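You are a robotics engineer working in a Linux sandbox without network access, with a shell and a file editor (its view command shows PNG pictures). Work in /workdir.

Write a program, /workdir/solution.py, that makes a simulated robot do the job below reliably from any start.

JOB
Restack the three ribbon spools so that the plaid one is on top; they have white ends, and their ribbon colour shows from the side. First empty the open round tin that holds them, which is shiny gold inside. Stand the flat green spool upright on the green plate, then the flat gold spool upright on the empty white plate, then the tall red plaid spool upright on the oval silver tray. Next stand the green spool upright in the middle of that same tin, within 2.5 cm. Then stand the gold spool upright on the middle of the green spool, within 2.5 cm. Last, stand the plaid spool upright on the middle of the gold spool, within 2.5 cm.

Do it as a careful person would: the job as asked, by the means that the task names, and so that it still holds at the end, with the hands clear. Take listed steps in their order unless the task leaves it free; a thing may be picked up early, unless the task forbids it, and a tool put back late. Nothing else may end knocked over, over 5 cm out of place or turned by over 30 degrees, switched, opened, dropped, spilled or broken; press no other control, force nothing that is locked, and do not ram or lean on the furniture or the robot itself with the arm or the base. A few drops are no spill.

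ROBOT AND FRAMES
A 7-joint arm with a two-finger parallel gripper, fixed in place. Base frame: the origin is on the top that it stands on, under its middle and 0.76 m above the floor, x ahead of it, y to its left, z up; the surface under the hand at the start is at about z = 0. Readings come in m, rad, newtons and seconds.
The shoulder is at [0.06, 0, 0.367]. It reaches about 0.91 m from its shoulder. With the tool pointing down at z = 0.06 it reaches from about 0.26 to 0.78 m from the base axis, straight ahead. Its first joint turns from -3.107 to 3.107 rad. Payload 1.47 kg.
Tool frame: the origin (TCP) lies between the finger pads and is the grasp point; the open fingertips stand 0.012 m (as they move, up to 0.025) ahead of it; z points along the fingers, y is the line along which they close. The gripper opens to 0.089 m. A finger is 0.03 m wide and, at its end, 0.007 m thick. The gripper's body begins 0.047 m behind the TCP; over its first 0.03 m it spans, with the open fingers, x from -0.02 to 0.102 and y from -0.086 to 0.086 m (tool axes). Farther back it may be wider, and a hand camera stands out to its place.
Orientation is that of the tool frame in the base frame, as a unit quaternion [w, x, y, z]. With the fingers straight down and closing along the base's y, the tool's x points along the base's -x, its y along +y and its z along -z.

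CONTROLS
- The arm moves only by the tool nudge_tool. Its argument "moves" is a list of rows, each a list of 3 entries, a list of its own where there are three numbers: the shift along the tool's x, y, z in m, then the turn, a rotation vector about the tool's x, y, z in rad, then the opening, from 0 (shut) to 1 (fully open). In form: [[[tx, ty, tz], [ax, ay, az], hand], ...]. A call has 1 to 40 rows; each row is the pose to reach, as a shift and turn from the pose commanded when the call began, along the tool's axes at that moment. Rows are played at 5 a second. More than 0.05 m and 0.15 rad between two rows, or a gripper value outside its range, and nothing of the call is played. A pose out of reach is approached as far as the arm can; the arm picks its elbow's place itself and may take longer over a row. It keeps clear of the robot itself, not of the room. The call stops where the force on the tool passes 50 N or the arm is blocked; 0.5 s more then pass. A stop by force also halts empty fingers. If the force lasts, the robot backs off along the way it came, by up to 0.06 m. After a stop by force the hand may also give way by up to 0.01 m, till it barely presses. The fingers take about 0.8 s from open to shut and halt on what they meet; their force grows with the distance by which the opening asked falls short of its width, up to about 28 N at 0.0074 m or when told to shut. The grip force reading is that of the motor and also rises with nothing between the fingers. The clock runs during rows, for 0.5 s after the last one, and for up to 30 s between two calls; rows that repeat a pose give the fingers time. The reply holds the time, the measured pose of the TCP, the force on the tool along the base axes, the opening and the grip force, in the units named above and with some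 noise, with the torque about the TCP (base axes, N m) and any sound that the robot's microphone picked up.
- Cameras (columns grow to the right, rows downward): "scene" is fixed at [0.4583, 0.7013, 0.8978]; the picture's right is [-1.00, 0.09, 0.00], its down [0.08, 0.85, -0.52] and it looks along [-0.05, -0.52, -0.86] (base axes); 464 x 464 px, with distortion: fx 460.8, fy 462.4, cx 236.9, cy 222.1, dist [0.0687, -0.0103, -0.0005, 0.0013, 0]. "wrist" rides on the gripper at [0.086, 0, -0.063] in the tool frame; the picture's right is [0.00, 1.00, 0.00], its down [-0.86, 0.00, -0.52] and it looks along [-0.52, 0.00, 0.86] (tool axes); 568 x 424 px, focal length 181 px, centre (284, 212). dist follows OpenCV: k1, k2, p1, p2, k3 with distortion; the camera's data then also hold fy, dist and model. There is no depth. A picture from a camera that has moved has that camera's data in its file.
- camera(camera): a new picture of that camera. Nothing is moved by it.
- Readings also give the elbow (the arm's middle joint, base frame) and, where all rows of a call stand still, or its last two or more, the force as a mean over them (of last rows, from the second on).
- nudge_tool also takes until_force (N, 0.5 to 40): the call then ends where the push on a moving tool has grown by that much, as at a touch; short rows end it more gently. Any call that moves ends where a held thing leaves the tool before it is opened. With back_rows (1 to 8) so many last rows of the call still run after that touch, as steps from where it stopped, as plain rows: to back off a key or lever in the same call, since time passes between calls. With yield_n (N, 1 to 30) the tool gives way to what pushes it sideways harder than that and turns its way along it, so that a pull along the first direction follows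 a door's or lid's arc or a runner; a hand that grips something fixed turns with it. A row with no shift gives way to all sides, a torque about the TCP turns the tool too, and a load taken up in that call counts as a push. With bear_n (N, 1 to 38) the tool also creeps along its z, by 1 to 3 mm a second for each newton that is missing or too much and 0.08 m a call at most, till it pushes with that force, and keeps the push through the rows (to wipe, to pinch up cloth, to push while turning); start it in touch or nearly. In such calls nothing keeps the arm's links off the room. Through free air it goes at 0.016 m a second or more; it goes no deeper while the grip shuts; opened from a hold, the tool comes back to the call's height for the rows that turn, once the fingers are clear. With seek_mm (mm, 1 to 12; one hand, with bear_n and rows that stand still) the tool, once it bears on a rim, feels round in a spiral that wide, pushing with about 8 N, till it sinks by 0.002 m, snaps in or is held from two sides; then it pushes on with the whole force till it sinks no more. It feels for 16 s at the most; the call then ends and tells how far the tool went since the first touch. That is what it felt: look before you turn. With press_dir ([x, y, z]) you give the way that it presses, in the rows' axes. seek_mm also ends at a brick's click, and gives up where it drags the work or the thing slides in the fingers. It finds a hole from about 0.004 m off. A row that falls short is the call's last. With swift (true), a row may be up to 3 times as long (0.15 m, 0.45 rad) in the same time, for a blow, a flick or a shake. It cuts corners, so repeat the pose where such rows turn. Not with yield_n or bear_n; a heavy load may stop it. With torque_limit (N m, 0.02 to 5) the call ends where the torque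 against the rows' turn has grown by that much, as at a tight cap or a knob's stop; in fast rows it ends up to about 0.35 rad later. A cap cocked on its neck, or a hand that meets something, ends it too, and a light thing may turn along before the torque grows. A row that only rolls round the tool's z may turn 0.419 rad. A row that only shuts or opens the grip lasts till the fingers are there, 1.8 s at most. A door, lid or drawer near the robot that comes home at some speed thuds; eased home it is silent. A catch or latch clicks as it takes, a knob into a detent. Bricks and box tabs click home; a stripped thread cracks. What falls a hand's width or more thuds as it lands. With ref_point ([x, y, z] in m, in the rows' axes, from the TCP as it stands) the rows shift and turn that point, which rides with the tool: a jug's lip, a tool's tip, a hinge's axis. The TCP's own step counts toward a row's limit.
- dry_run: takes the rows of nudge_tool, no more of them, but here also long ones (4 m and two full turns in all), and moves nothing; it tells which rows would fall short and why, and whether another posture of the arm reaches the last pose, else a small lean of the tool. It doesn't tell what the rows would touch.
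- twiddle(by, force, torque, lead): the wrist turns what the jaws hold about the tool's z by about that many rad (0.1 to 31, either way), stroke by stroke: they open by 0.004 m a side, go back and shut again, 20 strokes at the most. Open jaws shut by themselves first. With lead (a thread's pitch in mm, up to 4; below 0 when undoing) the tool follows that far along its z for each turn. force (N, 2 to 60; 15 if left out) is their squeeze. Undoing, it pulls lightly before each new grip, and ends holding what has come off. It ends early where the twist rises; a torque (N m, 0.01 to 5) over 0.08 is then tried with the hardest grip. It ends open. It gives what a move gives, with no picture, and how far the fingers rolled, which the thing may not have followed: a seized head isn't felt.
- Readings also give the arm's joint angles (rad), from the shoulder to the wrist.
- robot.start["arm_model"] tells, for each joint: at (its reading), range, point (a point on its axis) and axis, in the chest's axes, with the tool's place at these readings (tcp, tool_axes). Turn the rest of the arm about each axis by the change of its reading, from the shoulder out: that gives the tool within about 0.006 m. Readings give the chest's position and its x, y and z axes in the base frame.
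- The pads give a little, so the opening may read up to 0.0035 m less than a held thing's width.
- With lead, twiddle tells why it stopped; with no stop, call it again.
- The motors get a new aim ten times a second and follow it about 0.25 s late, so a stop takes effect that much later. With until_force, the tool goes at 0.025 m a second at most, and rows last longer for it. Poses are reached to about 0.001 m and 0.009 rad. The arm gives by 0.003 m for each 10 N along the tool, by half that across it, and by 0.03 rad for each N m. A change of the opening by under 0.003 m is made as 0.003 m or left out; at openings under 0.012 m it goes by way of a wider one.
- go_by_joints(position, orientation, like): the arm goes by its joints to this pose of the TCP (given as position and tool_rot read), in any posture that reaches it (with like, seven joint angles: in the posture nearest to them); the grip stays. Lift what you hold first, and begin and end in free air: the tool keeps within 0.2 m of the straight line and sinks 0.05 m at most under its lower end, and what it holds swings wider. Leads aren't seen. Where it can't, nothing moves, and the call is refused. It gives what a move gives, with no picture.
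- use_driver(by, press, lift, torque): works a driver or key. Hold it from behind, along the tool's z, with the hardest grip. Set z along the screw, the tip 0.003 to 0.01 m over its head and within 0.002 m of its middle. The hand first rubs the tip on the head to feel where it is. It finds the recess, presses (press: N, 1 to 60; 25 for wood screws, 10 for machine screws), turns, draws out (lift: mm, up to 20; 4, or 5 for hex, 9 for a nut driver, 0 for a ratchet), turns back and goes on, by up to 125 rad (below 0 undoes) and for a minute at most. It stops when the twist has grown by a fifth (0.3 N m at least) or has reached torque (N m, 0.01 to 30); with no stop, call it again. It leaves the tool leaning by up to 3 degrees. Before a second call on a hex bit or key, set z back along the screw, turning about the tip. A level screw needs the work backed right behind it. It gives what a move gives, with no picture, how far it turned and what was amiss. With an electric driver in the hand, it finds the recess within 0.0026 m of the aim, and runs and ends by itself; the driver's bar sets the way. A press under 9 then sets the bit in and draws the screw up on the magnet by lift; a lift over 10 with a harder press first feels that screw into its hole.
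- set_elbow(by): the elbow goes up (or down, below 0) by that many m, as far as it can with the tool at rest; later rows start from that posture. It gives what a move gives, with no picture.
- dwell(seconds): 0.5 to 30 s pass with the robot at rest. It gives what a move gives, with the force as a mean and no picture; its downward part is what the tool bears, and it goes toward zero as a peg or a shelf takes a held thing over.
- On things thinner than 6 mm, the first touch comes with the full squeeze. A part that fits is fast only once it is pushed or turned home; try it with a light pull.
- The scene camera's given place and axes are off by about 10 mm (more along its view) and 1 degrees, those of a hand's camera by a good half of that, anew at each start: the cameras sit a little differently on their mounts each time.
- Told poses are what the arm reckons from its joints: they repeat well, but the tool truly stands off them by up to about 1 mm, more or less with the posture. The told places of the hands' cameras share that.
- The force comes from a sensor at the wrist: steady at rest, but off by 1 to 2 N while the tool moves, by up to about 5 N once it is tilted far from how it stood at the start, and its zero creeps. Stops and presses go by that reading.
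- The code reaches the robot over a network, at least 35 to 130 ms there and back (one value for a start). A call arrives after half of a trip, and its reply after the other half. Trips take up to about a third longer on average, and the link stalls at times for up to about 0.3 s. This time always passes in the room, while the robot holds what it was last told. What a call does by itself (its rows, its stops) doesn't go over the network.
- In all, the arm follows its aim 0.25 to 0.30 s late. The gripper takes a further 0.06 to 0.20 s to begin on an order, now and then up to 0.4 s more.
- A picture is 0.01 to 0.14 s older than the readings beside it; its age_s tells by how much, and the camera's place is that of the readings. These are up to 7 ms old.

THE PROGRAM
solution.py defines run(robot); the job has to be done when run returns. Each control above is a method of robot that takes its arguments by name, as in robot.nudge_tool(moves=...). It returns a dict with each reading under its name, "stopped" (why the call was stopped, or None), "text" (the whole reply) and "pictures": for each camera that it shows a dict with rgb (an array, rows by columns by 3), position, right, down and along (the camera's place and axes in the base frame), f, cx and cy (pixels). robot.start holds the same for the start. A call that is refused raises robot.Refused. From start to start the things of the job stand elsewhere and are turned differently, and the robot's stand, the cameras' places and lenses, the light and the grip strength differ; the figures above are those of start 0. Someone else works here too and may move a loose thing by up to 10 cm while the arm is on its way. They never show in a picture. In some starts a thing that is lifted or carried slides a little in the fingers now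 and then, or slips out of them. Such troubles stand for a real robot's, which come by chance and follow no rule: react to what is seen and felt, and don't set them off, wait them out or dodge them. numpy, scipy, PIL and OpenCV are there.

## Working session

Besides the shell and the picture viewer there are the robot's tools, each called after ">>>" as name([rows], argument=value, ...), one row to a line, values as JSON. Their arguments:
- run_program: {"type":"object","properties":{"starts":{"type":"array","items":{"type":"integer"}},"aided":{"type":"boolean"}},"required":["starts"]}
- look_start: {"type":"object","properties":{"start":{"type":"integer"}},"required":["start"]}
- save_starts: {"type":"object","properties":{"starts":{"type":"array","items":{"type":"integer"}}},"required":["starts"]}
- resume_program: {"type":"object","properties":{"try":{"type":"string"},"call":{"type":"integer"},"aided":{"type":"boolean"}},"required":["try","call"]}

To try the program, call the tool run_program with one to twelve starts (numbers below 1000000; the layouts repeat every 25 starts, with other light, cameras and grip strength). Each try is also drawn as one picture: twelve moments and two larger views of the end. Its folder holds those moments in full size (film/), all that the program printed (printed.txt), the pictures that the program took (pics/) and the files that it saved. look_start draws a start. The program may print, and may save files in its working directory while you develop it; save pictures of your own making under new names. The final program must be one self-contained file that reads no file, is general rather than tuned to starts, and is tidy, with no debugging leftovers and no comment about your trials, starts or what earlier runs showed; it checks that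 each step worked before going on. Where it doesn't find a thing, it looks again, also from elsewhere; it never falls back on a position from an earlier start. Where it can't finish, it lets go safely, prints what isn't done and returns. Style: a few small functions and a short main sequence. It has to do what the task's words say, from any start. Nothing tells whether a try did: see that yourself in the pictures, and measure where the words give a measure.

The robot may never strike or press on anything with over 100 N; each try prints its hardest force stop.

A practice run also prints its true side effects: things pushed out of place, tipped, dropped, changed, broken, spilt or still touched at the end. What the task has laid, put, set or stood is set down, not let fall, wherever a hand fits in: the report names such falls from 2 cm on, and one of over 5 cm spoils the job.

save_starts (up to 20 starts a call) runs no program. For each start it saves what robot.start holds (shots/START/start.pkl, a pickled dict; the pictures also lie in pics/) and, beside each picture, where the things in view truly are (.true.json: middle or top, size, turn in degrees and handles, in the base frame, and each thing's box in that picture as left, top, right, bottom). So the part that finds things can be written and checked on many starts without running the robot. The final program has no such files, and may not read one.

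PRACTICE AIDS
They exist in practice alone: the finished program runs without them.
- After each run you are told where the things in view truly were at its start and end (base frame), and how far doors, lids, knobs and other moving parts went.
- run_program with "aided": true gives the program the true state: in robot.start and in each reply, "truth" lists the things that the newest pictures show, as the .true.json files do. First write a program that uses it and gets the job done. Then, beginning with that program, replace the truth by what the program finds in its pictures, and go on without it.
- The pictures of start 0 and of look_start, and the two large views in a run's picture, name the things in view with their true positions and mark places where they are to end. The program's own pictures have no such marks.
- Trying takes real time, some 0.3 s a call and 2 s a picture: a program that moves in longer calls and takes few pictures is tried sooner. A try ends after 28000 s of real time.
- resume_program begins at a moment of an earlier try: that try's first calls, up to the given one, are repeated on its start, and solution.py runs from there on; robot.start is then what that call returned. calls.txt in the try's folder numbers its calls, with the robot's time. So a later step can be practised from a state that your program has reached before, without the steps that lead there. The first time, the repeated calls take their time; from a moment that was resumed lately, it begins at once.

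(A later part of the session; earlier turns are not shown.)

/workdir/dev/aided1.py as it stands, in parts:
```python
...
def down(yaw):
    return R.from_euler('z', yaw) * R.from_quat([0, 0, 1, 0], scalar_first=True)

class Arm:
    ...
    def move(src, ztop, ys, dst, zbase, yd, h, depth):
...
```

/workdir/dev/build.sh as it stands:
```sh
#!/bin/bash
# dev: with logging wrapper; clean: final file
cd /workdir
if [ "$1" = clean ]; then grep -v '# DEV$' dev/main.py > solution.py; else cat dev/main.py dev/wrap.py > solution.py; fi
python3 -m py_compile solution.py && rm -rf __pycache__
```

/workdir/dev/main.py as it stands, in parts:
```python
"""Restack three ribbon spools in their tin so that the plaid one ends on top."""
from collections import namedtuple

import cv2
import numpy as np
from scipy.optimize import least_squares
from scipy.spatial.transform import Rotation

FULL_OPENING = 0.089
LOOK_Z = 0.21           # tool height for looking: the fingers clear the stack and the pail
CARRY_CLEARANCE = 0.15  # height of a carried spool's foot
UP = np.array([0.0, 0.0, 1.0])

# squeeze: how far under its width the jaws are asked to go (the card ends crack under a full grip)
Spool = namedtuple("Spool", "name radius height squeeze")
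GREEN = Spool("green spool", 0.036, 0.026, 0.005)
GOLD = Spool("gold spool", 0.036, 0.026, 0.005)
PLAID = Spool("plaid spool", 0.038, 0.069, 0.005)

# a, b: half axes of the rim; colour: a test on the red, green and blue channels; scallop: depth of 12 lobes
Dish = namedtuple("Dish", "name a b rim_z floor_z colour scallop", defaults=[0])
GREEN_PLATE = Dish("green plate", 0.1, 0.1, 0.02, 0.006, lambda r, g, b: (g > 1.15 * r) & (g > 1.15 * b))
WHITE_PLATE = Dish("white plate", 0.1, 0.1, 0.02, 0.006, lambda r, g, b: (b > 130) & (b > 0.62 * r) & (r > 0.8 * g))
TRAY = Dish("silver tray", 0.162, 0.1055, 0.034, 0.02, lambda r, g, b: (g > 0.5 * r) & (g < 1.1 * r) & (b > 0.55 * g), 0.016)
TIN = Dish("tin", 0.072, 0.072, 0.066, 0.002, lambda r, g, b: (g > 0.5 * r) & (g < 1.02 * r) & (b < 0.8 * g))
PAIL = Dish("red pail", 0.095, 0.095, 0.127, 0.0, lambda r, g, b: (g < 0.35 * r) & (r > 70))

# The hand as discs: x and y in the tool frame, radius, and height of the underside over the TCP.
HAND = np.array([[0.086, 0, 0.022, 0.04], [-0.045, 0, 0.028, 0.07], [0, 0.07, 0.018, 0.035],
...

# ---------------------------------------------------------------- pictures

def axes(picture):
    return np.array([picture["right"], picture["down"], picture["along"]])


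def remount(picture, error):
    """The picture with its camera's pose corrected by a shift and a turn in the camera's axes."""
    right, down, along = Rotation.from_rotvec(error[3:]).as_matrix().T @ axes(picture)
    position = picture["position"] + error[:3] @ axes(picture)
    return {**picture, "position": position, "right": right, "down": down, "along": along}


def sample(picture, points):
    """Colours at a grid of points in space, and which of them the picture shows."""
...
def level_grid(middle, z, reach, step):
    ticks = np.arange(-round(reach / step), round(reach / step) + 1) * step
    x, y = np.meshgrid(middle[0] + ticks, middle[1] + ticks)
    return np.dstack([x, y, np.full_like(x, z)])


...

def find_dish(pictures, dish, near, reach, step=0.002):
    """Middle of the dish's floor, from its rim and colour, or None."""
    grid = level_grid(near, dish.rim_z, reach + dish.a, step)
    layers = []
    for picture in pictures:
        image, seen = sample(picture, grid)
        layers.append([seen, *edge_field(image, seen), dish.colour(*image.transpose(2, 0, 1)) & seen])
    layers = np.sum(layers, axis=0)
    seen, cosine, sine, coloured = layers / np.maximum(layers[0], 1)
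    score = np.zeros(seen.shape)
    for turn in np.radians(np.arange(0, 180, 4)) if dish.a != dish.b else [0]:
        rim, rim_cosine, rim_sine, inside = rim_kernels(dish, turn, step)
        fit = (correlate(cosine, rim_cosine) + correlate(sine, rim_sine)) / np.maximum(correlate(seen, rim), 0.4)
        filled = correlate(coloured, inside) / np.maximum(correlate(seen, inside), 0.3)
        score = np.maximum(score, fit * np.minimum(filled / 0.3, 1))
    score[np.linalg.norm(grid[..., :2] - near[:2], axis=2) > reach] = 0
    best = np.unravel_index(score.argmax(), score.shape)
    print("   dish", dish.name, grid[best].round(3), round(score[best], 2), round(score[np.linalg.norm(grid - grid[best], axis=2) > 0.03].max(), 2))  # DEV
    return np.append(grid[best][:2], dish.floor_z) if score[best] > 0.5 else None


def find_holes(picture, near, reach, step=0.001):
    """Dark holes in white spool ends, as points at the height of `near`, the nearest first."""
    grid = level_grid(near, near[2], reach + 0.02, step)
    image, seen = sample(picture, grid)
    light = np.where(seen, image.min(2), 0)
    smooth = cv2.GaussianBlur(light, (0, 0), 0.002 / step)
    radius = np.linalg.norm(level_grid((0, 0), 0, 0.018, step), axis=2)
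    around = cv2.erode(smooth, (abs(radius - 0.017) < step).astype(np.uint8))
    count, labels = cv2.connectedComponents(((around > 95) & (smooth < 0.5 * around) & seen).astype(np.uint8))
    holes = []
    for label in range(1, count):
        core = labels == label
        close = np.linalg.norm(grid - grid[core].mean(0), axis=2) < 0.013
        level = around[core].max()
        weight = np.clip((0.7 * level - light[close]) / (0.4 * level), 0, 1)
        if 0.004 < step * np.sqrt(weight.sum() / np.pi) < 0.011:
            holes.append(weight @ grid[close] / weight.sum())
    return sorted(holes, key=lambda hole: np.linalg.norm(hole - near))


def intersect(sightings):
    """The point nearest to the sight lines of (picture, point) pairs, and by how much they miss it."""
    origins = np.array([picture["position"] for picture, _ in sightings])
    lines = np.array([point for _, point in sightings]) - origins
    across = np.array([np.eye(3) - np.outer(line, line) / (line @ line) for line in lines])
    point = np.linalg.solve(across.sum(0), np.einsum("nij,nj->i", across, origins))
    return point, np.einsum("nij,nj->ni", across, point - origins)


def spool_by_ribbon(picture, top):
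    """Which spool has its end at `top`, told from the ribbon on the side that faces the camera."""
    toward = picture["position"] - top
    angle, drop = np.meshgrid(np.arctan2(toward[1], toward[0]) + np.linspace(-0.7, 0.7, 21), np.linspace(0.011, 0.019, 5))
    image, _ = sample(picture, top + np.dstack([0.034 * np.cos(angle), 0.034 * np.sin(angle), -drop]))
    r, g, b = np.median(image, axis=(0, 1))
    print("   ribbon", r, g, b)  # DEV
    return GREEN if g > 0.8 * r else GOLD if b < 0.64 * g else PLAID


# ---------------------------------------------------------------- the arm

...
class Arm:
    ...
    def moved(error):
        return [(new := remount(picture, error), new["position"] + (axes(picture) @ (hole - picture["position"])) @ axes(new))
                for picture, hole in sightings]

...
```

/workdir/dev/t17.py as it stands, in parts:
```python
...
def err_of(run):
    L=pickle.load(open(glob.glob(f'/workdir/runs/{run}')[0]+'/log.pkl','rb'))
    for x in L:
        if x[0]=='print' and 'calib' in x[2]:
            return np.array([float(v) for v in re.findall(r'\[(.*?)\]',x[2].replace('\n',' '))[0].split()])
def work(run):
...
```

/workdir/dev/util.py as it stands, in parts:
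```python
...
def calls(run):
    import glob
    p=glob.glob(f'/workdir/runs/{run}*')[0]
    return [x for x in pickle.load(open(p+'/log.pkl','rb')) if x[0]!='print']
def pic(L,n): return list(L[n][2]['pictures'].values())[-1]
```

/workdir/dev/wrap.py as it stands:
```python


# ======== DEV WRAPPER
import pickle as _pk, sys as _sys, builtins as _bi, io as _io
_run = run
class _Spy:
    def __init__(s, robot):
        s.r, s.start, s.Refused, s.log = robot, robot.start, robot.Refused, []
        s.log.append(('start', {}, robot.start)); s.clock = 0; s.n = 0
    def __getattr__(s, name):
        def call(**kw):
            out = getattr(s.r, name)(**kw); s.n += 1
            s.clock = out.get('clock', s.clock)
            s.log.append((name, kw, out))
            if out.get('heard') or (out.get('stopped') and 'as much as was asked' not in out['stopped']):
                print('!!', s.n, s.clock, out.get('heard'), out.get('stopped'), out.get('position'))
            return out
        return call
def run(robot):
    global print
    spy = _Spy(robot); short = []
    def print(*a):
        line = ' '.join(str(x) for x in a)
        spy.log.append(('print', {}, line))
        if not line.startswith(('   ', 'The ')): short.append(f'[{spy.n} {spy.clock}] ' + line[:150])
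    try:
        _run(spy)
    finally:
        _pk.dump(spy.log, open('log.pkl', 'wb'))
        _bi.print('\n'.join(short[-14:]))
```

```bash
cd /workdir/dev && cp main.py main_v1.py && cat > edit1.py <<'E'
src=open('main_v1.py').read()
head='''"""Restack three ribbon spools in their tin so that the plaid one ends on top."""
from collections import namedtuple
from contextlib import suppress
from itertools import product

import cv2
import numpy as np
from scipy.optimize import least_squares
from scipy.spatial.transform import Rotation

FULL_OPENING = 0.089
SQUEEZE = 0.005  # how far under a spool's width the jaws are sent: a light grip, for the ends are brittle
SWEEP_Z = 0.34   # tool height for looking over the whole table
LOOK_Z = 0.21    # tool height for looking at one thing: the fingers clear the stack and the pail
CARRY_Z = 0.15   # height of a carried spool's foot
UP = np.array([0.0, 0.0, 1.0])

# hang: how far the foot of a gripped spool is under the TCP
Spool = namedtuple("Spool", "name radius height hang")
GREEN = Spool("green spool", 0.036, 0.026, 0.026)
GOLD = Spool("gold spool", 0.036, 0.026, 0.023)
PLAID = Spool("plaid spool", 0.038, 0.069, 0.054)
SPOOLS = GREEN, GOLD, PLAID

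'''
a=src.index('# a, b: half axes'); b=src.index('# The hand as discs')
dishes=src[a:b]
consts='''STEPS = [(GREEN, GREEN_PLATE), (GOLD, WHITE_PLATE), (PLAID, TRAY), (GREEN, TIN), (GOLD, GREEN), (PLAID, GOLD)]

# The hand as discs: x and y in the tool frame, radius, and height of the underside over the TCP.
HAND = np.array([[0.086, 0, 0.022, 0.04], [-0.045, 0, 0.028, 0.07], [0, 0.07, 0.018, 0.035],
                 [0, -0.07, 0.018, 0.035], [0, 0.045, 0.015, -0.018], [0, -0.045, 0.015, -0.018]])

# Turn and lean of the hand, and where the spool's hole then lies in the tool frame.
CALIBRATION_VIEWS = [(0, (0, 0), (0, 0, 0.15)), (0, (0, -0.35), (0.03, 0, 0.11)), (-1.1, (0, 0.3), (0, 0, 0.1)),
                     (-2.2, (0, 0), (0, 0, 0.08)), (-1.1, (0, -0.3), (0.04, 0, 0.11)),
                     (-0.5, (-0.3, 0), (0.03, 0.03, 0.11)), (0, (0, 0), (0, 0, 0.08))]


class Trouble(Exception):
    """A step did not work."""


class Slip(Trouble):
    """The held spool has left the fingers."""


'''
a=src.index('# ---------------------------------------------------------------- pictures'); b=src.index('def find_holes')
pics=src[a:b]
rest='''def find_holes(picture, near, reach, step=0.001):
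    """Round dark holes in white spool ends, as points at the height of `near`, the nearest first."""
    grid = level_grid(near, near[2], reach + 0.02, step)
    image, seen = sample(picture, grid)
    light = np.where(seen, image.min(2), 0)
    ring = abs(np.linalg.norm(level_grid((0, 0), 0, 0.018, step), axis=2) - 0.017) < step
    around = cv2.erode(cv2.GaussianBlur(light, (0, 0), 0.002 / step), ring.astype(np.uint8))
    dark = cv2.GaussianBlur(image.max(2), (0, 0), 0.001 / step) < 0.55 * around
    count, labels = cv2.connectedComponents(((around > 95) & dark & seen).astype(np.uint8))
    holes = []
    for label in range(1, count):
        core = labels == label
        close = np.linalg.norm(grid - grid[core].mean(0), axis=2) < 0.013
        level = around[core].max()
        weight = np.clip((0.7 * level - light[close]) / (0.4 * level), 0, 1)
        if 0.004 < step * np.sqrt(weight.sum() / np.pi) < 0.012:
            narrow, wide = np.linalg.eigvalsh(np.cov(grid[close][:, :2].T, aweights=weight))
            if wide < 2 * narrow:
                holes.append(weight @ grid[close] / weight.sum())
    return sorted(holes, key=lambda hole: np.linalg.norm(hole - near))


def has_green_ribbon(picture, top):
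    """Whether the spool with its end at `top` is green on the side that faces the camera."""
    x, y, _ = picture["position"] - top
    angle, drop = np.meshgrid(np.arctan2(y, x) + np.linspace(-0.7, 0.7, 21), np.linspace(0.011, 0.019, 5))
    image, seen = sample(picture, top + np.dstack([0.034 * np.cos(angle), 0.034 * np.sin(angle), -drop]))
    red, green, blue = np.median(image, axis=(0, 1))
    print("   ribbon", top.round(3), red, green, blue)  # DEV
    return seen.all() and green > 0.85 * red and blue < 0.8 * green


def intersect(sightings):
    """The point nearest to the sight lines of (picture, point) pairs, and by how much they miss it."""
    origins = np.array([picture["position"] for picture, _ in sightings])
    lines = np.array([point for _, point in sightings]) - origins
    across = np.array([np.eye(3) - np.outer(line, line) / (line @ line) for line in lines])
    point = np.linalg.solve(across.sum(0), np.einsum("nij,nj->i", across, origins))
    return point, np.einsum("nij,nj->ni", across, point - origins)


def fit_mount(sightings):
    """The camera's mounting error that makes the sight lines meet best, their point and their worst miss."""
    def corrected(error):
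        for picture, point in sightings:
            new = remount(picture, error)
            yield new, new["position"] + axes(picture) @ (point - picture["position"]) @ axes(new)

    def misfit(error):
        _, misses = intersect(list(corrected(error)))
        return np.concatenate([misses.ravel() / 0.0004, error[:3] / 0.006, error[3:] / 0.012])

    error = least_squares(misfit, np.zeros(6), x_scale=0.01).x
    point, misses = intersect(list(corrected(error)))
    print("   calib", len(sightings), error.round(4), point.round(4), np.linalg.norm(misses, axis=1).round(4))  # DEV
    return error, point, abs(misses).max()


# ---------------------------------------------------------------- the arm

def pointing_down(yaw, lean=(0, 0)):
    """Fingers down with the hand camera facing along `yaw`, then leant about the tool's x and y."""
    return Rotation.from_euler("z", yaw) * Rotation.from_euler("y", np.pi) * Rotation.from_rotvec([*lean, 0])


def heading(yaw):
    return np.array([np.cos(yaw), np.sin(yaw), 0.0])


def at_height(point, z):
    return np.array([point[0], point[1], z])


def easy_yaw(point):
    """Camera nearly on the robot's side of the hand, with the wrist clear of its limit."""
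    return np.arctan2(point[1], point[0]) - np.radians(25)


def free_yaw(point, pail, turn=0):
    """The yaw nearest to the easy one plus `turn` at which the hand, with its TCP here, clears the pail."""
    def worth(yaw):
        parts = point + pointing_down(yaw).apply(HAND[:, :3] * [1, 1, 0])
        gaps = np.linalg.norm((parts - pail)[:, :2], axis=1) - HAND[:, 2] - PAIL.a
        low = point[2] + HAND[:, 3] < PAIL.rim_z + 0.02
        return gaps[low].min(initial=0.02) - 0.01 * abs(yaw - easy_yaw(point) - turn)
    return max(easy_yaw(point) + np.radians(np.arange(-130, 11, 5)), key=worth)


class Arm:
    """The robot's controls in base coordinates, with a watch on the held spool."""

    def __init__(self, robot):
        self.robot, self.state = robot, robot.start
        self.opening, self.yaw, self.held = FULL_OPENING, 0.0, None
        self.mount_error = np.zeros(6)

    @property
    def position(self):
        return np.array(self.state["position"])

    @property
    def rotation(self):
        return Rotation.from_quat(self.state["tool_rot"], scalar_first=True)

    def gripping(self):
        return self.state["finger_force"] > 3 and self.state["finger_gap"] > self.opening + 0.0005

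    def play(self, poses, **options):
        rows = [[shift.tolist(), turn.tolist(), self.opening / FULL_OPENING] for shift, turn in poses]
        self.state = self.robot.nudge_tool(moves=rows, **options)
        if self.held and not self.gripping():
            spool, self.held = self.held, None
            raise Slip(f"the {spool.name} slipped out of the fingers")

    def unfold(self, position):
        """Take a posture with the elbow up and the wrist free to turn."""
        self.rise(position[2])
        self.yaw = easy_yaw(position)
        with suppress(self.robot.Refused):
            self.state = self.robot.go_by_joints(
                position=position.tolist(), orientation=pointing_down(self.yaw).as_quat(scalar_first=True).tolist(),
                like=[float(np.arctan2(position[1], position[0])), 0.0, 0.0, 1.9, 0.0, 1.2, -2.7])

    def go(self, position, yaw=None, lean=(0, 0), speed=0.2):
        """Move smoothly in a straight line through free air."""
        turn = np.zeros(3)
        if yaw is not None:
            if abs(yaw - self.yaw) > 2.5:
                self.go((self.position + position) / 2, (self.yaw + yaw) / 2, speed=speed)
            self.yaw, turn = yaw, (self.rotation.inv() * pointing_down(yaw, lean)).as_rotvec()
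        shift = self.rotation.inv().apply(position - self.position)
        rows = min(int(1.5 * max(np.linalg.norm(shift) / (0.2 * speed), np.linalg.norm(turn) / 0.14)) + 1, 39)
        t = np.append(np.arange(1, rows + 1) / rows, 1)
        self.play([(shift * s, turn * s) for s in t * t * (3 - 2 * t)])
        if self.state["stopped"] or np.linalg.norm(self.position - position) > 0.015:
            raise Trouble(f"the hand did not get to {position.round(3)}")

    def feel(self, position, force=4):
        """Move slowly in a straight line; True if a touch ended the move."""
        shift = self.rotation.inv().apply(position - self.position)
        rows = min(int(np.linalg.norm(shift) / 0.005) + 1, 40)
        self.play([(shift * k / rows, np.zeros(3)) for k in range(1, rows + 1)], until_force=force)
        return bool(self.state["stopped"])

    def rise(self, z):
        if self.position[2] < z - 0.002:
            self.go(at_height(self.position, z), speed=0.12)

    def fingers(self, opening):
        self.opening = min(opening, FULL_OPENING)
        self.play([(np.zeros(3), np.zeros(3))] * 2)

    def release(self):
        """Open just enough to fit inside the tin, and draw the fingers off upward."""
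        self.held = None
        self.fingers(self.opening + SQUEEZE + 0.007)
        self.feel(self.position + 0.03 * UP, force=8)
        self.rise(LOOK_Z)

    def look(self):
        """A hand camera picture; "free_to" tells how far down the view between the fingers is free."""
        picture = remount(self.robot.camera(camera="wrist")["pictures"]["wrist"], self.mount_error)
        if not self.held:
            return {**picture, "free_to": 0.75}
        foot = self.position + self.rotation.apply([self.held.radius + 0.002, 0, self.held.hang])
        _, y, depth = axes(picture) @ (foot - picture["position"])
        return {**picture, "free_to": y / depth}


# ---------------------------------------------------------------- finding things
# `places` holds where each thing was last seen: the middle of a spool's top end or of a dish's floor.

def sweep(arm, middle):
    """Pictures from one pose after another, high over the table round `middle`."""
    for distance, side in product((0.53, 0.42), np.radians([0, 25, -25, -50, 50])):
        position = at_height(distance * heading(np.arctan2(middle[1], middle[0]) + side), SWEEP_Z)
        arm.go(position, easy_yaw(position))
        yield arm.look()


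def sight_all_round(arm, top):
    """Sightings of the hole near `top` with the hand turned and leant in many ways."""
    sightings = []
    for turn, lean, offset in CALIBRATION_VIEWS:
        yaw = easy_yaw(top) + turn
        arm.go(top - pointing_down(yaw, lean).apply(offset), yaw, lean)
        picture = arm.look()
        sightings += [(picture, hole) for hole in find_holes(picture, top, 0.13)[:1]]
    arm.rise(SWEEP_Z)
    return sightings


def find_stack(arm, middle):
    """The top of the stack. Sighting it also tells how the hand camera sits on its mount."""
    height = TIN.floor_z + sum(spool.height for spool in SPOOLS)
    for picture in sweep(arm, middle):
        for hole in find_holes(picture, at_height(middle, height), 0.55, 0.0015):
            if has_green_ribbon(picture, hole) and len(sightings := sight_all_round(arm, hole)) >= 6:
                error, top, miss = fit_mount(sightings)
                if miss < 0.002 and abs(top[2] - height) < 0.012:
                    arm.mount_error = error
                    return top
    raise Trouble("the stack of spools was not found")


def survey(arm):
    """Find everything in the area that the scene camera watches."""
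    scene = arm.robot.start["pictures"]["scene"]
    middle = scene["position"] - scene["along"] * scene["position"][2] / scene["along"][2]
    arm.unfold(at_height(0.53 * heading(np.arctan2(middle[1], middle[0])), SWEEP_Z))
    top = find_stack(arm, middle)
    places = {GREEN: top, GOLD: top - GREEN.height * UP, PLAID: top - (GREEN.height + GOLD.height) * UP,
              TIN: at_height(top, TIN.floor_z)}
    pictures = []
    for picture in sweep(arm, middle):
        pictures.append(picture)
        if len(pictures) >= 3:
            found = {dish: find_dish(pictures, dish, middle, 0.55) for dish in (GREEN_PLATE, WHITE_PLATE, TRAY, PAIL)}
            missing = [dish.name for dish, place in found.items() if place is None]
            if not missing:
                return places | found
    raise Trouble(f"the {' and the '.join(missing)} could not be found")


def locate(arm, places, spool):
    """Sight the spool's top from two places, or more if need be; return the last picture."""
    near, sightings = places[spool], []
    others = [places[other] for other in SPOOLS if other is not spool]
    arm.rise(LOOK_Z)
    for (turn, lift), back in product(((0, 0), (-1.1, 0.05), (-2.2, 0.1)), (0.09, 0)):
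        yaw = easy_yaw(near) + turn
        arm.go(at_height(near - back * heading(yaw + 0.6), LOOK_Z + lift + back / 4), yaw)
        picture = arm.look()
        new = [(picture, hole) for hole in find_holes(picture, near, 0.35 if turn else 0.15)]
        for top, misses in map(intersect, product(new, sightings)):
            print("   top", spool.name, top.round(4), abs(misses).max().round(4))  # DEV
            if abs(misses).max() < 0.0015 and 0.015 < top[2] < 0.16 and np.linalg.norm(others - top, axis=1).min() > 0.015:
                places[spool] = top
                return picture
        sightings += new
    raise Trouble(f"the {spool.name} was not found")


def sight_base(picture, places, base):
    """Note where the picture shows a dish, or a spool and the tin that it is in; False if it does not."""
    dish = base if isinstance(base, Dish) else TIN
    found = {dish: find_dish([picture], dish, places[dish], 0.13)}
    if base is not dish:
        found[base] = next(iter(find_holes(picture, places[base], 0.13)), None)
    if any(place is None for place in found.values()):
        return False
    places.update(found)
    return True


def aim(arm, places, base):
    """Look for the base past the held spool, from other sides if need be."""
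    for turn, lift in ((0, 0.02), (-2.2, 0.07), (-1.1, 0.12)):
        yaw = easy_yaw(places[base]) + turn
        arm.go(at_height(places[base] + 0.03 * heading(yaw), CARRY_Z + arm.held.hang + lift), yaw, speed=0.15)
        if sight_base(arm.look(), places, base):
            return
    raise Trouble(f"the {base.name} was not found")


# ---------------------------------------------------------------- the steps

def pick(arm, places, spool, turn):
    locate(arm, places, spool)
    top = places[spool]
    grip = top - (spool.height - spool.hang) * UP
    arm.fingers(FULL_OPENING)
    arm.go(at_height(top, LOOK_Z), free_yaw(grip, places[PAIL], turn))
    if arm.feel(top + 0.04 * UP):
        raise Trouble(f"something is in the way to the {spool.name}")
    if not any(np.linalg.norm(hole - top) < 0.004 for hole in find_holes(arm.look(), top, 0.02)):
        raise Trouble(f"the {spool.name} is not where it was seen")
    if arm.feel(grip):
        raise Trouble(f"the hand touched something on the way down round the {spool.name}")
    arm.fingers(2 * spool.radius - SQUEEZE)
    if not arm.gripping():
        raise Trouble(f"the fingers missed the {spool.name}")
    arm.held = spool


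def put(arm, places, spool, base):
    """Lower the held spool till it touches down. It may have slid in the fingers, and the base may be moved."""
    dish = base if isinstance(base, Dish) else TIN
    for _ in range(3):
        arm.rise(CARRY_Z + spool.hang)
        aim(arm, places, base)
        target = places[base] + spool.hang * UP
        yaw = free_yaw(target, places[PAIL])
        arm.go(at_height(target, CARRY_Z + spool.hang), yaw)
        arm.go(at_height(target, max(target[2] + 0.035, dish.rim_z + spool.hang + 0.025)), yaw, speed=0.1)
        now = find_dish([arm.look()], dish, places[dish], 0.13)
        if now is None or np.linalg.norm(now - places[dish]) > 0.015:
            print("dish moved", now, places[dish])  # DEV
            continue
        touched = arm.feel(target - 0.012 * UP, force=3)
        print("   touch", touched, (arm.position - target).round(4))  # DEV
        if touched and arm.position[2] < target[2] + 0.03:
            places[spool] = places[base] + spool.height * UP
            arm.release()
            return
    raise Trouble(f"the {spool.name} could not be set down on the {base.name}")


def check(arm, places, spool, base):
    picture = locate(arm, places, spool)
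    if isinstance(base, Dish) and not sight_base(picture, places, base):
        raise Trouble(f"the {base.name} is not seen under the {spool.name}")
    miss = places[spool] - spool.height * UP - places[base]
    print("   miss", miss.round(4))  # DEV
    if np.linalg.norm(miss[:2]) > (0.018 if base in (TIN, *SPOOLS) else 0.04) or abs(miss[2]) > 0.007:
        raise Trouble(f"the {spool.name} is not in the middle of the {base.name}")


def let_go(arm, places):
    """Free the hand; a spool that it still holds is stood back where it was taken from."""
    if spool := arm.held:
        with suppress(Trouble):
            arm.rise(CARRY_Z + spool.hang)
            arm.go(at_height(places[spool], arm.position[2]), free_yaw(places[spool], places[PAIL]))
        with suppress(Trouble):
            arm.feel(at_height(arm.position, spool.hang - 0.005), force=3)
    arm.release()


def transfer(arm, places, spool, base):
    """Stand the spool on the base; each new attempt takes it with the hand turned another way."""
    for turn in (0, -0.4, -1.2, -2.0, -0.8):
        try:
            pick(arm, places, spool, turn)
            put(arm, places, spool, base)
            check(arm, places, spool, base)
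            return
        except (Trouble, arm.robot.Refused) as trouble:
            print(f"Trouble: {trouble}.")
            if isinstance(trouble, Slip):
                places[spool] = at_height(arm.position, 0.06)
                arm.robot.camera(camera="scene")  # DEV
            let_go(arm, places)
    raise Trouble(f"the {spool.name} could not be stood on the {base.name}")


def run(robot):
    arm, to_do = Arm(robot), list(STEPS)
    try:
        places = survey(arm)
        while to_do:
            transfer(arm, places, *to_do[0])
            spool, base = to_do.pop(0)
            print(f"The {spool.name} stands on the {base.name}.")
        arm.rise(SWEEP_Z)
    except (Trouble, robot.Refused) as trouble:
        print(f"Giving up: {trouble}.")
        for spool, base in to_do:
            print(f"Not done: stand the {spool.name} on the {base.name}.")
'''
open('main.py','w').write(head+dishes+consts+pics+rest)
E
python3 edit1.py && cat > t20.py <<'E'
from util import *
import main as m, glob
from t17 import err_of
out=[]
m.print=lambda *a: out.append(a)
runs=[d.split('/')[-1] for d in sorted(glob.glob('/workdir/runs/008*'))]
for run in runs:
    L=calls(run); e=err_of(run) if run!='008_start15' else np.zeros(6)
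    cams=[n for n,x in enumerate(L) if x[0]=='camera'][:3]
    sc=L[0][2]['pictures']['scene']; mid=sc['position']-sc['along']*sc['position'][2]/sc['along'][2]
    P=[{**pic(L,n),'free_to':0.75} for n in cams]
    s=[]
    for p in P:
        s.append([(bool(m.has_green_ribbon(p,h))) for h in m.find_holes(p,m.at_height(mid,0.123),0.55,0.0015)])
    P=[m.remount(p,e) for p in P]
    t=[]
    for d in (m.GREEN_PLATE,m.WHITE_PLATE,m.TRAY,m.PAIL):
        m.find_dish(P,d,mid,0.55); t.append(f'{out[-1][3]:.2f}/{out[-1][4]:.2f}')
    print(run[-7:],mid[:2].round(2),s,t)
E
python3 t20.py; python3 t17.py
```

```text
start10 [0.47 0.24] [[], [True], [True]] ['0.90/0.32', '0.92/0.60', '0.86/0.60', '0.74/0.40']
start11 [0.46 0.26] [[], [True], [True]] ['0.91/0.31', '0.89/0.49', '0.84/0.57', '0.77/0.47']
start12 [0.51 0.25] [[], [True], [True]] ['0.91/0.30', '0.95/0.45', '0.84/0.57', '0.79/0.43']
start13 [0.42 0.25] [[], [True], [True]] ['0.90/0.28', '0.92/0.51', '0.84/0.62', '0.77/0.45']
start14 [0.47 0.14] [[], [True], [True]] ['0.90/0.30', '0.95/0.48', '0.84/0.56', '0.76/0.43']
start15 [0.38 0.27] [[], [True], [True]] ['0.84/0.28', '0.88/0.47', '0.81/0.64', '0.51/0.39']
start16 [0.5  0.18] [[], [True], [True]] ['0.89/0.29', '0.93/0.53', '0.82/0.60', '0.75/0.39']
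start17 [0.45 0.12] [[], [True], [True]] ['0.89/0.29', '0.89/0.58', '0.86/0.61', '0.75/0.40']
start18 [0.63 0.14] [[], [True], [True]] ['0.91/0.29', '0.95/0.52', '0.86/0.56', '0.77/0.41']
_start7 [0.47 0.21] [[], [True], [True]] ['0.89/0.29', '0.93/0.57', '0.85/0.63', '0.73/0.40']
_start8 [0.45 0.2 ] [[], [True], [True]] ['0.91/0.31', '0.94/0.46', '0.82/0.60', '0.77/0.40']
_start9 [0.5  0.16] [[], [True], [True]] ['0.89/0.29', '0.96/0.45', '0.81/0.52', '0.76/0.43']
688 0
```

```bash
cd /workdir/dev && python3 - <<'E'
s=open('main.py').read()
s=s.replace('''def find_dish(pictures, dish, near, reach, step=0.002):
    """Middle of the dish's floor, from its rim and colour, or None."""''','''def find_dish(pictures, dish, near, reach, least=0.5, step=0.002):
    """Middle of the dish's floor, from its rim and colour, or None if no match scores `least`."""''')
s=s.replace("if score[best] > 0.5 else None","if score[best] > least else None")
s=s.replace('''            found = {dish: find_dish(pictures, dish, middle, 0.55) for dish in (GREEN_PLATE, WHITE_PLATE, TRAY, PAIL)}
''','''            least = 0.79 - 0.03 * len(pictures)  # the more has been seen, the more the best match is trusted
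            found = {dish: find_dish(pictures, dish, middle, 0.55, least)
                     for dish in (GREEN_PLATE, WHITE_PLATE, TRAY, PAIL)}
''')
open('main.py','w').write(s)
E
./build.sh
```

```text
(no output)
```

>>> run_program(starts=[15,19,20,21,22,23], aided=true)

```text
start 15: the program ran to its end; ended at 304 s after 174 calls; force stops 0; side effects: none; picture: runs/010_start15/film.png
truly, at the start (base frame, m): satin ribbon spool middle [0.466, 0.484, 0.11], turned -45.0 degrees; side plate middle [0.509, 0.255, 0.01], turned -45.0 degrees; satin ribbon spool middle [0.466, 0.484, 0.084], turned -45.0 degrees; side plate middle [0.325, 0.142, 0.01], turned -45.0 degrees; plaid ribbon spool middle [0.466, 0.484, 0.037], turned -45.0 degrees; silver tray middle [0.587, -0.021, 0.018], turned -45.0 degrees; open tin top [0.473, 0.482, 0.004], turned -5.0 degrees; Merry Christmas treat bag pack middle [0.302, 0.355, 0.045], its own corners [[0.198, 0.375, 0.07], [0.321, 0.256, 0.001], [0.401, 0.338, 0.001], [0.278, 0.458, 0.067]], 92% lying open; cookie cup middle [0.317, -0.06, 0.028], turned 107.0 degrees; HO HO Joy treat bag pack middle [0.191, 0.337, 0.056], its own corners [[0.119, 0.42, 0.062], [0.172, 0.24, 0.017], [0.263, 0.258, 0.038], [0.21, 0.444, 0.061]], 100% lying open; cookie cup middle [0.36, -0.085, 0.028], turned 167.0 degrees; cookie cup middle [0.287, -0.099, 0.026], turned -107.0 degrees; pail handle middle [0.613, 0.335, 0.078], turned to -0.0 degrees (shut 0.0, open 160.0); cookie cup middle [0.395, -0.123, 0.031], turned -36.0 degrees; cookie cup middle [0.326, -0.128, 0.029], turned -86.0 degrees; large plain treat bag pack middle [0.17, 0.398, 0.06], its own corners [[0.088, 0.326, 0.041], [0.278, 0.361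, 0.063], [0.258, 0.47, 0.062], [0.068, 0.434, 0.038]], 100% lying open
truly, at the end (base frame, m): satin ribbon spool middle [0.472, 0.482, 0.015], turned -41.0 degrees; side plate middle [0.509, 0.255, 0.01], turned -45.0 degrees; satin ribbon spool middle [0.471, 0.482, 0.041], turned -41.0 degrees; side plate middle [0.325, 0.142, 0.01], turned -45.0 degrees; plaid ribbon spool middle [0.47, 0.482, 0.089], turned -50.0 degrees; silver tray middle [0.587, -0.021, 0.018], turned -45.0 degrees; tin lid middle [0.364, 0.595, 0.067], turned -35.0 degrees; tin lid middle [0.628, 0.435, 0.065], turned -45.0 degrees; cookie tin middle [0.473, 0.482, 0.033], turned -5.0 degrees; pail handle middle [0.613, 0.335, 0.078], turned to -0.0 degrees (shut 0.0, open 160.0); red pail middle [0.628, 0.435, 0.064], turned -9.0 degrees; large cookie tin middle [0.364, 0.595, 0.036], turned -35.0 degrees; green-ribboned little pail middle [0.783, 0.393, 0.2], turned -22.0 degrees; small plain treat bag pack middle [0.363, 0.427, 0.001], its own corners [[0.291, 0.445, 0.001], [0.386, 0.357, 0.001], [0.434, 0.408, 0.001], [0.339, 0.496, 0.001]], 100% lying open; Merry Christmas treat bag pack middle [0.302, 0.355, 0.045], its own corners [[0.198, 0.375, 0.07], [0.321, 0.256, 0.001], [0.401, 0.338, 0.001], [0.278, 0.458, 0.067]], 92% lying open; green-ribboned little pail middle [0.781, 0.396, 0.165], turned -22.0 degrees
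truly, parts that move: pail handle turns from 0 (shut) to 160 (open) degrees: -0 at the start, -0 to -0 on the way, -0 at the end; pail handle turns from 0 (shut) to 160 (open) degrees: -0 at the start, -0 to -0 on the way, -0 at the end; pail handle turns from 0 (shut) to 160 (open) degrees: -0 at the start, -0 to -0 on the way, -0 at the end

start 19: the program ran to its end; ended at 275 s after 170 calls; force stops 0; side effects: none; picture: runs/010_start19/film.png
truly, at the start (base frame, m): satin ribbon spool middle [0.501, 0.449, 0.11], turned -45.0 degrees; side plate middle [0.544, 0.219, 0.01], turned -45.0 degrees; satin ribbon spool middle [0.501, 0.449, 0.084], turned -45.0 degrees; side plate middle [0.361, 0.106, 0.01], turned -45.0 degrees; plaid ribbon spool middle [0.501, 0.449, 0.037], turned -45.0 degrees; silver tray middle [0.622, -0.056, 0.018], turned -45.0 degrees; Merry Christmas treat bag pack middle [0.338, 0.319, 0.045], its own corners [[0.234, 0.34, 0.07], [0.356, 0.221, 0.001], [0.437, 0.303, 0.001], [0.313, 0.423, 0.067]], 92% lying open; pail handle middle [0.648, 0.3, 0.078], turned to -0.0 degrees (shut 0.0, open 160.0); small plain treat bag pack middle [0.398, 0.391, 0.001], its own corners [[0.327, 0.41, 0.001], [0.422, 0.321, 0.001], [0.469, 0.372, 0.001], [0.374, 0.461, 0.001]], 100% lying open; cookie tin middle [0.508, 0.446, 0.033], turned -5.0 degrees; HO HO Joy treat bag pack middle [0.226, 0.302, 0.056], its own corners [[0.154, 0.384, 0.062], [0.208, 0.205, 0.017], [0.299, 0.223, 0.038], [0.246, 0.409, 0.061]], 100% lying open; tin lid middle [0.664, 0.4, 0.065], turned -45.0 degrees; red pail middle [0.664, 0.4, 0.064], turned -9.0 degrees; large plain treat bag pack middle [0.206, 0.362, 0.06], its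 own corners [[0.123, 0.291, 0.041], [0.313, 0.326, 0.063], [0.293, 0.434, 0.062], [0.104, 0.399, 0.038]], 100% lying open; patchwork treat bag pack middle [0.212, 0.389, 0.062], its own corners [[0.112, 0.302, 0.047], [0.339, 0.344, 0.06], [0.315, 0.476, 0.061], [0.088, 0.435, 0.043]], 100% lying open; lidless cookie tin middle [0.24, 0.354, 0.031], turned 155.0 degrees
truly, at the end (base frame, m): side plate middle [0.544, 0.219, 0.01], turned -45.0 degrees; satin ribbon spool middle [0.505, 0.444, 0.041], turned -35.0 degrees; side plate middle [0.361, 0.106, 0.01], turned -45.0 degrees; plaid ribbon spool middle [0.506, 0.443, 0.089], turned -55.0 degrees; silver tray middle [0.622, -0.056, 0.018], turned -45.0 degrees; tin lid middle [0.399, 0.56, 0.067], turned -35.0 degrees; tin lid middle [0.664, 0.4, 0.065], turned -45.0 degrees; cookie tin middle [0.508, 0.446, 0.033], turned -5.0 degrees; pail handle middle [0.648, 0.3, 0.078], turned to -0.0 degrees (shut 0.0, open 160.0); red pail middle [0.664, 0.4, 0.064], turned -9.0 degrees; green-ribboned little pail middle [0.819, 0.358, 0.2], turned -22.0 degrees; large cookie tin middle [0.399, 0.56, 0.036], turned -35.0 degrees; small plain treat bag pack middle [0.398, 0.391, 0.001], its own corners [[0.327, 0.41, 0.001], [0.422, 0.321, 0.001], [0.469, 0.372, 0.001], [0.374, 0.461, 0.001]], 100% lying open; Merry Christmas treat bag pack middle [0.338, 0.319, 0.045], its own corners [[0.234, 0.34, 0.07], [0.356, 0.221, 0.001], [0.437, 0.303, 0.001], [0.313, 0.423, 0.067]], 92% lying open; green-ribboned little pail middle [0.816, 0.361, 0.165], turned -22.0 degrees; brown-ribboned little pail middle [0.82, 0.359, 0.135], turned -22.0 degrees
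truly, parts that move: pail handle turns from 0 (shut) to 160 (open) degrees: -0 at the start, -0 to -0 on the way, -0 at the end; pail handle turns from 0 (shut) to 160 (open) degrees: -0 at the start, -0 to -0 on the way, -0 at the end; pail handle turns from 0 (shut) to 160 (open) degrees: -0 at the start, -0 to -0 on the way, -0 at the end

start 20: the program ran to its end; ended at 294 s after 171 calls; force stops 0; side effects: none; picture: runs/010_start20/film.png
truly, at the start (base frame, m): satin ribbon spool middle [0.501, 0.449, 0.11], turned -45.0 degrees; side plate middle [0.544, 0.219, 0.01], turned -45.0 degrees; satin ribbon spool middle [0.501, 0.449, 0.084], turned -45.0 degrees; side plate middle [0.361, 0.106, 0.01], turned -45.0 degrees; plaid ribbon spool middle [0.501, 0.449, 0.037], turned -45.0 degrees; silver tray middle [0.622, -0.056, 0.018], turned -45.0 degrees; cookie cup middle [0.43, -0.158, 0.031], turned -36.0 degrees; cookie cup middle [0.396, -0.12, 0.028], turned 167.0 degrees; cookie cup middle [0.352, -0.095, 0.028], turned 107.0 degrees; cookie cup middle [0.468, -0.197, 0.03], turned -163.0 degrees; cookie cup middle [0.398, -0.195, 0.031], turned -167.0 degrees; cookie cup middle [0.361, -0.163, 0.029], turned -86.0 degrees; cookie cup middle [0.322, -0.134, 0.026], turned -107.0 degrees; cookie cup middle [0.432, -0.23, 0.028], turned 43.0 degrees; cookie cup middle [0.501, -0.236, 0.031], turned -74.0 degrees; cookie cup middle [0.327, -0.198, 0.03], turned -106.0 degrees
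truly, at the end (base frame, m): satin ribbon spool middle [0.506, 0.447, 0.015], turned -35.0 degrees; side plate middle [0.544, 0.219, 0.01], turned -45.0 degrees; satin ribbon spool middle [0.505, 0.446, 0.041], turned -35.0 degrees; side plate middle [0.361, 0.106, 0.01], turned -45.0 degrees; plaid ribbon spool middle [0.505, 0.445, 0.089], turned -55.0 degrees; silver tray middle [0.622, -0.056, 0.018], turned -45.0 degrees; tin lid middle [0.399, 0.56, 0.067], turned -35.0 degrees; tin lid middle [0.664, 0.4, 0.065], turned -45.0 degrees; cookie tin middle [0.508, 0.446, 0.033], turned -5.0 degrees; pail handle middle [0.68, 0.5, 0.078], turned to -0.0 degrees (shut 0.0, open 160.0); pail handle middle [0.648, 0.3, 0.078], turned to -0.0 degrees (shut 0.0, open 160.0); red pail middle [0.664, 0.4, 0.064], turned -9.0 degrees; large cookie tin middle [0.399, 0.56, 0.036], turned -35.0 degrees; green-ribboned little pail middle [0.819, 0.358, 0.2], turned -22.0 degrees; small plain treat bag pack middle [0.398, 0.391, 0.001], its own corners [[0.327, 0.41, 0.001], [0.422, 0.321, 0.001], [0.469, 0.372, 0.001], [0.374, 0.461, 0.001]], 100% lying open; Merry Christmas treat bag pack middle [0.338, 0.319, 0.045], its own corners [[0.234, 0.34, 0.07], [0.356, 0.221, 0.001], [0.437, 0.303, 0.001], [0.313, 0.423, 0.067]], 92% lying open
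truly, parts that move: pail handle turns from 0 (shut) to 160 (open) degrees: -0 at the start, -0 to -0 on the way, -0 at the end; pail handle turns from 0 (shut) to 160 (open) degrees: -0 at the start, -0 to -0 on the way, -0 at the end; pail handle turns from 0 (shut) to 160 (open) degrees: -0 at the start, -0 to -0 on the way, -0 at the end

start 21: the program ran to its end; ended at 291 s after 170 calls; force stops 0; side effects: none; picture: runs/010_start21/film.png
truly, at the start (base frame, m): satin ribbon spool middle [0.502, 0.449, 0.11], turned -45.0 degrees; side plate middle [0.544, 0.219, 0.01], turned -45.0 degrees; satin ribbon spool middle [0.502, 0.449, 0.084], turned -45.0 degrees; side plate middle [0.361, 0.106, 0.01], turned -45.0 degrees; plaid ribbon spool middle [0.502, 0.449, 0.037], turned -45.0 degrees; silver tray middle [0.622, -0.057, 0.018], turned -45.0 degrees; Merry Christmas treat bag pack middle [0.338, 0.319, 0.045], its own corners [[0.234, 0.34, 0.07], [0.356, 0.221, 0.001], [0.437, 0.302, 0.001], [0.314, 0.423, 0.067]], 92% lying open; HO HO Joy treat bag pack middle [0.226, 0.302, 0.056], its own corners [[0.154, 0.384, 0.062], [0.208, 0.205, 0.017], [0.299, 0.223, 0.038], [0.246, 0.409, 0.061]], 100% lying open; patchwork treat bag pack middle [0.212, 0.389, 0.062], its own corners [[0.112, 0.302, 0.047], [0.339, 0.343, 0.06], [0.316, 0.476, 0.061], [0.088, 0.435, 0.043]], 100% lying open; large plain treat bag pack middle [0.206, 0.362, 0.06], its own corners [[0.123, 0.291, 0.041], [0.313, 0.326, 0.063], [0.293, 0.434, 0.062], [0.104, 0.399, 0.038]], 100% lying open; small plain treat bag pack middle [0.398, 0.391, 0.001], its own corners [[0.327, 0.41, 0.001], [0.422, 0.321, 0.001], [0.47, 0.372, 0.001], [0.374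, 0.461, 0.001]], 100% lying open; lidless cookie tin middle [0.24, 0.354, 0.031], turned 155.0 degrees; tin lid middle [0.399, 0.559, 0.067], turned -35.0 degrees; cookie tin middle [0.508, 0.446, 0.033], turned -5.0 degrees; large cookie tin middle [0.399, 0.559, 0.036], turned -35.0 degrees; pail handle middle [0.648, 0.299, 0.078], turned to -0.0 degrees (shut 0.0, open 160.0)
truly, at the end (base frame, m): satin ribbon spool middle [0.507, 0.445, 0.015], turned -35.0 degrees; side plate middle [0.544, 0.219, 0.01], turned -45.0 degrees; satin ribbon spool middle [0.505, 0.443, 0.041], turned -33.0 degrees; side plate middle [0.361, 0.106, 0.01], turned -45.0 degrees; plaid ribbon spool middle [0.505, 0.442, 0.089], turned -53.0 degrees; silver tray middle [0.622, -0.057, 0.018], turned -45.0 degrees; open tin top [0.508, 0.446, 0.004], turned -5.0 degrees; tin lid middle [0.399, 0.559, 0.067], turned -35.0 degrees; tin lid middle [0.664, 0.4, 0.065], turned -45.0 degrees; cookie tin middle [0.508, 0.446, 0.033], turned -5.0 degrees; pail handle middle [0.68, 0.5, 0.078], turned to -0.0 degrees (shut 0.0, open 160.0); pail handle middle [0.648, 0.299, 0.078], turned to -0.0 degrees (shut 0.0, open 160.0); red pail middle [0.664, 0.4, 0.064], turned -9.0 degrees; green-ribboned little pail middle [0.819, 0.357, 0.2], turned -22.0 degrees; large cookie tin middle [0.399, 0.559, 0.036], turned -35.0 degrees; small plain treat bag pack middle [0.398, 0.391, 0.001], its own corners [[0.327, 0.41, 0.001], [0.422, 0.321, 0.001], [0.47, 0.372, 0.001], [0.374, 0.461, 0.001]], 100% lying open
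truly, parts that move: pail handle turns from 0 (shut) to 160 (open) degrees: -0 at the start, -0 to -0 on the way, -0 at the end; pail handle turns from 0 (shut) to 160 (open) degrees: -0 at the start, -0 to -0 on the way, -0 at the end; pail handle turns from 0 (shut) to 160 (open) degrees: -0 at the start, -0 to -0 on the way, -0 at the end

start 22: the program ran to its end; ended at 287 s after 169 calls; force stops 0; side effects: none; picture: runs/010_start22/film.png
truly, at the start (base frame, m): satin ribbon spool middle [0.501, 0.449, 0.11], turned -45.0 degrees; side plate middle [0.544, 0.219, 0.01], turned -45.0 degrees; satin ribbon spool middle [0.501, 0.449, 0.084], turned -45.0 degrees; side plate middle [0.361, 0.106, 0.01], turned -45.0 degrees; plaid ribbon spool middle [0.501, 0.449, 0.037], turned -45.0 degrees; silver tray middle [0.622, -0.056, 0.018], turned -45.0 degrees; cookie cup middle [0.43, -0.158, 0.031], turned -36.0 degrees; cookie cup middle [0.396, -0.12, 0.028], turned 167.0 degrees; cookie cup middle [0.352, -0.095, 0.028], turned 107.0 degrees; cookie cup middle [0.468, -0.197, 0.03], turned -163.0 degrees; cookie cup middle [0.398, -0.195, 0.031], turned -167.0 degrees; cookie cup middle [0.361, -0.163, 0.029], turned -86.0 degrees; cookie cup middle [0.322, -0.134, 0.026], turned -107.0 degrees; cookie cup middle [0.432, -0.23, 0.028], turned 43.0 degrees; cookie cup middle [0.501, -0.236, 0.031], turned -74.0 degrees; cookie cup middle [0.327, -0.198, 0.03], turned -106.0 degrees
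truly, at the end (base frame, m): satin ribbon spool middle [0.511, 0.446, 0.015], turned -33.0 degrees; side plate middle [0.544, 0.219, 0.01], turned -45.0 degrees; satin ribbon spool middle [0.509, 0.445, 0.041], turned -35.0 degrees; side plate middle [0.361, 0.106, 0.01], turned -45.0 degrees; plaid ribbon spool middle [0.508, 0.445, 0.089], turned -55.0 degrees; silver tray middle [0.622, -0.056, 0.018], turned -45.0 degrees; tin lid middle [0.399, 0.56, 0.067], turned -35.0 degrees; tin lid middle [0.664, 0.4, 0.065], turned -45.0 degrees; pail handle middle [0.68, 0.5, 0.078], turned to -0.0 degrees (shut 0.0, open 160.0); cookie tin middle [0.508, 0.446, 0.033], turned -5.0 degrees; pail handle middle [0.648, 0.3, 0.078], turned to -0.0 degrees (shut 0.0, open 160.0); red pail middle [0.664, 0.4, 0.064], turned -9.0 degrees; green-ribboned little pail middle [0.819, 0.358, 0.2], turned -22.0 degrees; large cookie tin middle [0.399, 0.56, 0.036], turned -35.0 degrees; small plain treat bag pack middle [0.398, 0.391, 0.001], its own corners [[0.327, 0.41, 0.001], [0.422, 0.321, 0.001], [0.469, 0.372, 0.001], [0.374, 0.461, 0.001]], 100% lying open; green-ribboned little pail middle [0.816, 0.361, 0.165], turned -22.0 degrees
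truly, parts that move: pail handle turns from 0 (shut) to 160 (open) degrees: -0 at the start, -0 to -0 on the way, -0 at the end; pail handle turns from 0 (shut) to 160 (open) degrees: -0 at the start, -0 to -0 on the way, -0 at the end; pail handle turns from 0 (shut) to 160 (open) degrees: -0 at the start, -0 to -0 on the way, -0 at the end

start 23: the program ran to its end; ended at 277 s after 170 calls; force stops 0; side effects: none; picture: runs/010_start23/film.png
truly, at the start (base frame, m): satin ribbon spool middle [0.501, 0.449, 0.11], turned -45.0 degrees; side plate middle [0.544, 0.219, 0.01], turned -45.0 degrees; satin ribbon spool middle [0.501, 0.449, 0.084], turned -45.0 degrees; side plate middle [0.361, 0.106, 0.01], turned -45.0 degrees; plaid ribbon spool middle [0.501, 0.449, 0.037], turned -45.0 degrees; silver tray middle [0.622, -0.056, 0.018], turned -45.0 degrees; open tin top [0.508, 0.446, 0.004], turned -5.0 degrees; pail handle middle [0.648, 0.3, 0.078], turned to -0.0 degrees (shut 0.0, open 160.0); Merry Christmas treat bag pack middle [0.338, 0.319, 0.045], its own corners [[0.234, 0.34, 0.07], [0.356, 0.221, 0.001], [0.437, 0.303, 0.001], [0.313, 0.423, 0.067]], 92% lying open; small plain treat bag pack middle [0.398, 0.391, 0.001], its own corners [[0.327, 0.41, 0.001], [0.422, 0.321, 0.001], [0.469, 0.372, 0.001], [0.374, 0.461, 0.001]], 100% lying open; tin lid middle [0.664, 0.4, 0.065], turned -45.0 degrees; cookie tin middle [0.508, 0.446, 0.033], turned -5.0 degrees; HO HO Joy treat bag pack middle [0.226, 0.302, 0.056], its own corners [[0.154, 0.384, 0.062], [0.208, 0.205, 0.017], [0.299, 0.223, 0.038], [0.246, 0.409, 0.061]], 100% lying open; red pail middle [0.664, 0.4, 0.064], turned -9.0 degrees; large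 plain treat bag pack middle [0.206, 0.362, 0.06], its own corners [[0.123, 0.291, 0.041], [0.313, 0.326, 0.063], [0.293, 0.434, 0.062], [0.104, 0.399, 0.038]], 100% lying open; lidless cookie tin middle [0.24, 0.354, 0.031], turned 155.0 degrees
truly, at the end (base frame, m): satin ribbon spool middle [0.506, 0.446, 0.015], turned -35.0 degrees; side plate middle [0.544, 0.219, 0.01], turned -45.0 degrees; satin ribbon spool middle [0.504, 0.445, 0.041], turned -35.0 degrees; side plate middle [0.361, 0.106, 0.01], turned -45.0 degrees; plaid ribbon spool middle [0.504, 0.443, 0.089], turned -55.0 degrees; silver tray middle [0.622, -0.056, 0.018], turned -45.0 degrees; open tin top [0.508, 0.446, 0.004], turned -5.0 degrees; tin lid middle [0.399, 0.56, 0.067], turned -35.0 degrees; tin lid middle [0.664, 0.4, 0.065], turned -45.0 degrees; cookie tin middle [0.508, 0.446, 0.033], turned -5.0 degrees; pail handle middle [0.648, 0.3, 0.078], turned to -0.0 degrees (shut 0.0, open 160.0); red pail middle [0.664, 0.4, 0.064], turned -9.0 degrees; large cookie tin middle [0.399, 0.56, 0.036], turned -35.0 degrees; green-ribboned little pail middle [0.819, 0.358, 0.2], turned -22.0 degrees; small plain treat bag pack middle [0.398, 0.391, 0.001], its own corners [[0.327, 0.41, 0.001], [0.422, 0.321, 0.001], [0.469, 0.372, 0.001], [0.374, 0.461, 0.001]], 100% lying open; Merry Christmas treat bag pack middle [0.338, 0.319, 0.045], its own corners [[0.234, 0.34, 0.07], [0.356, 0.221, 0.001], [0.437, 0.303, 0.001], [0.313, 0.423, 0.067]], 92% lying open
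truly, parts that move: pail handle turns from 0 (shut) to 160 (open) degrees: -0 at the start, -0 to -0 on the way, -0 at the end; pail handle turns from 0 (shut) to 160 (open) degrees: -0 at the start, -0 to -0 on the way, -0 at the end; pail handle turns from 0 (shut) to 160 (open) degrees: -0 at the start, -0 to -0 on the way, -0 at the end
```

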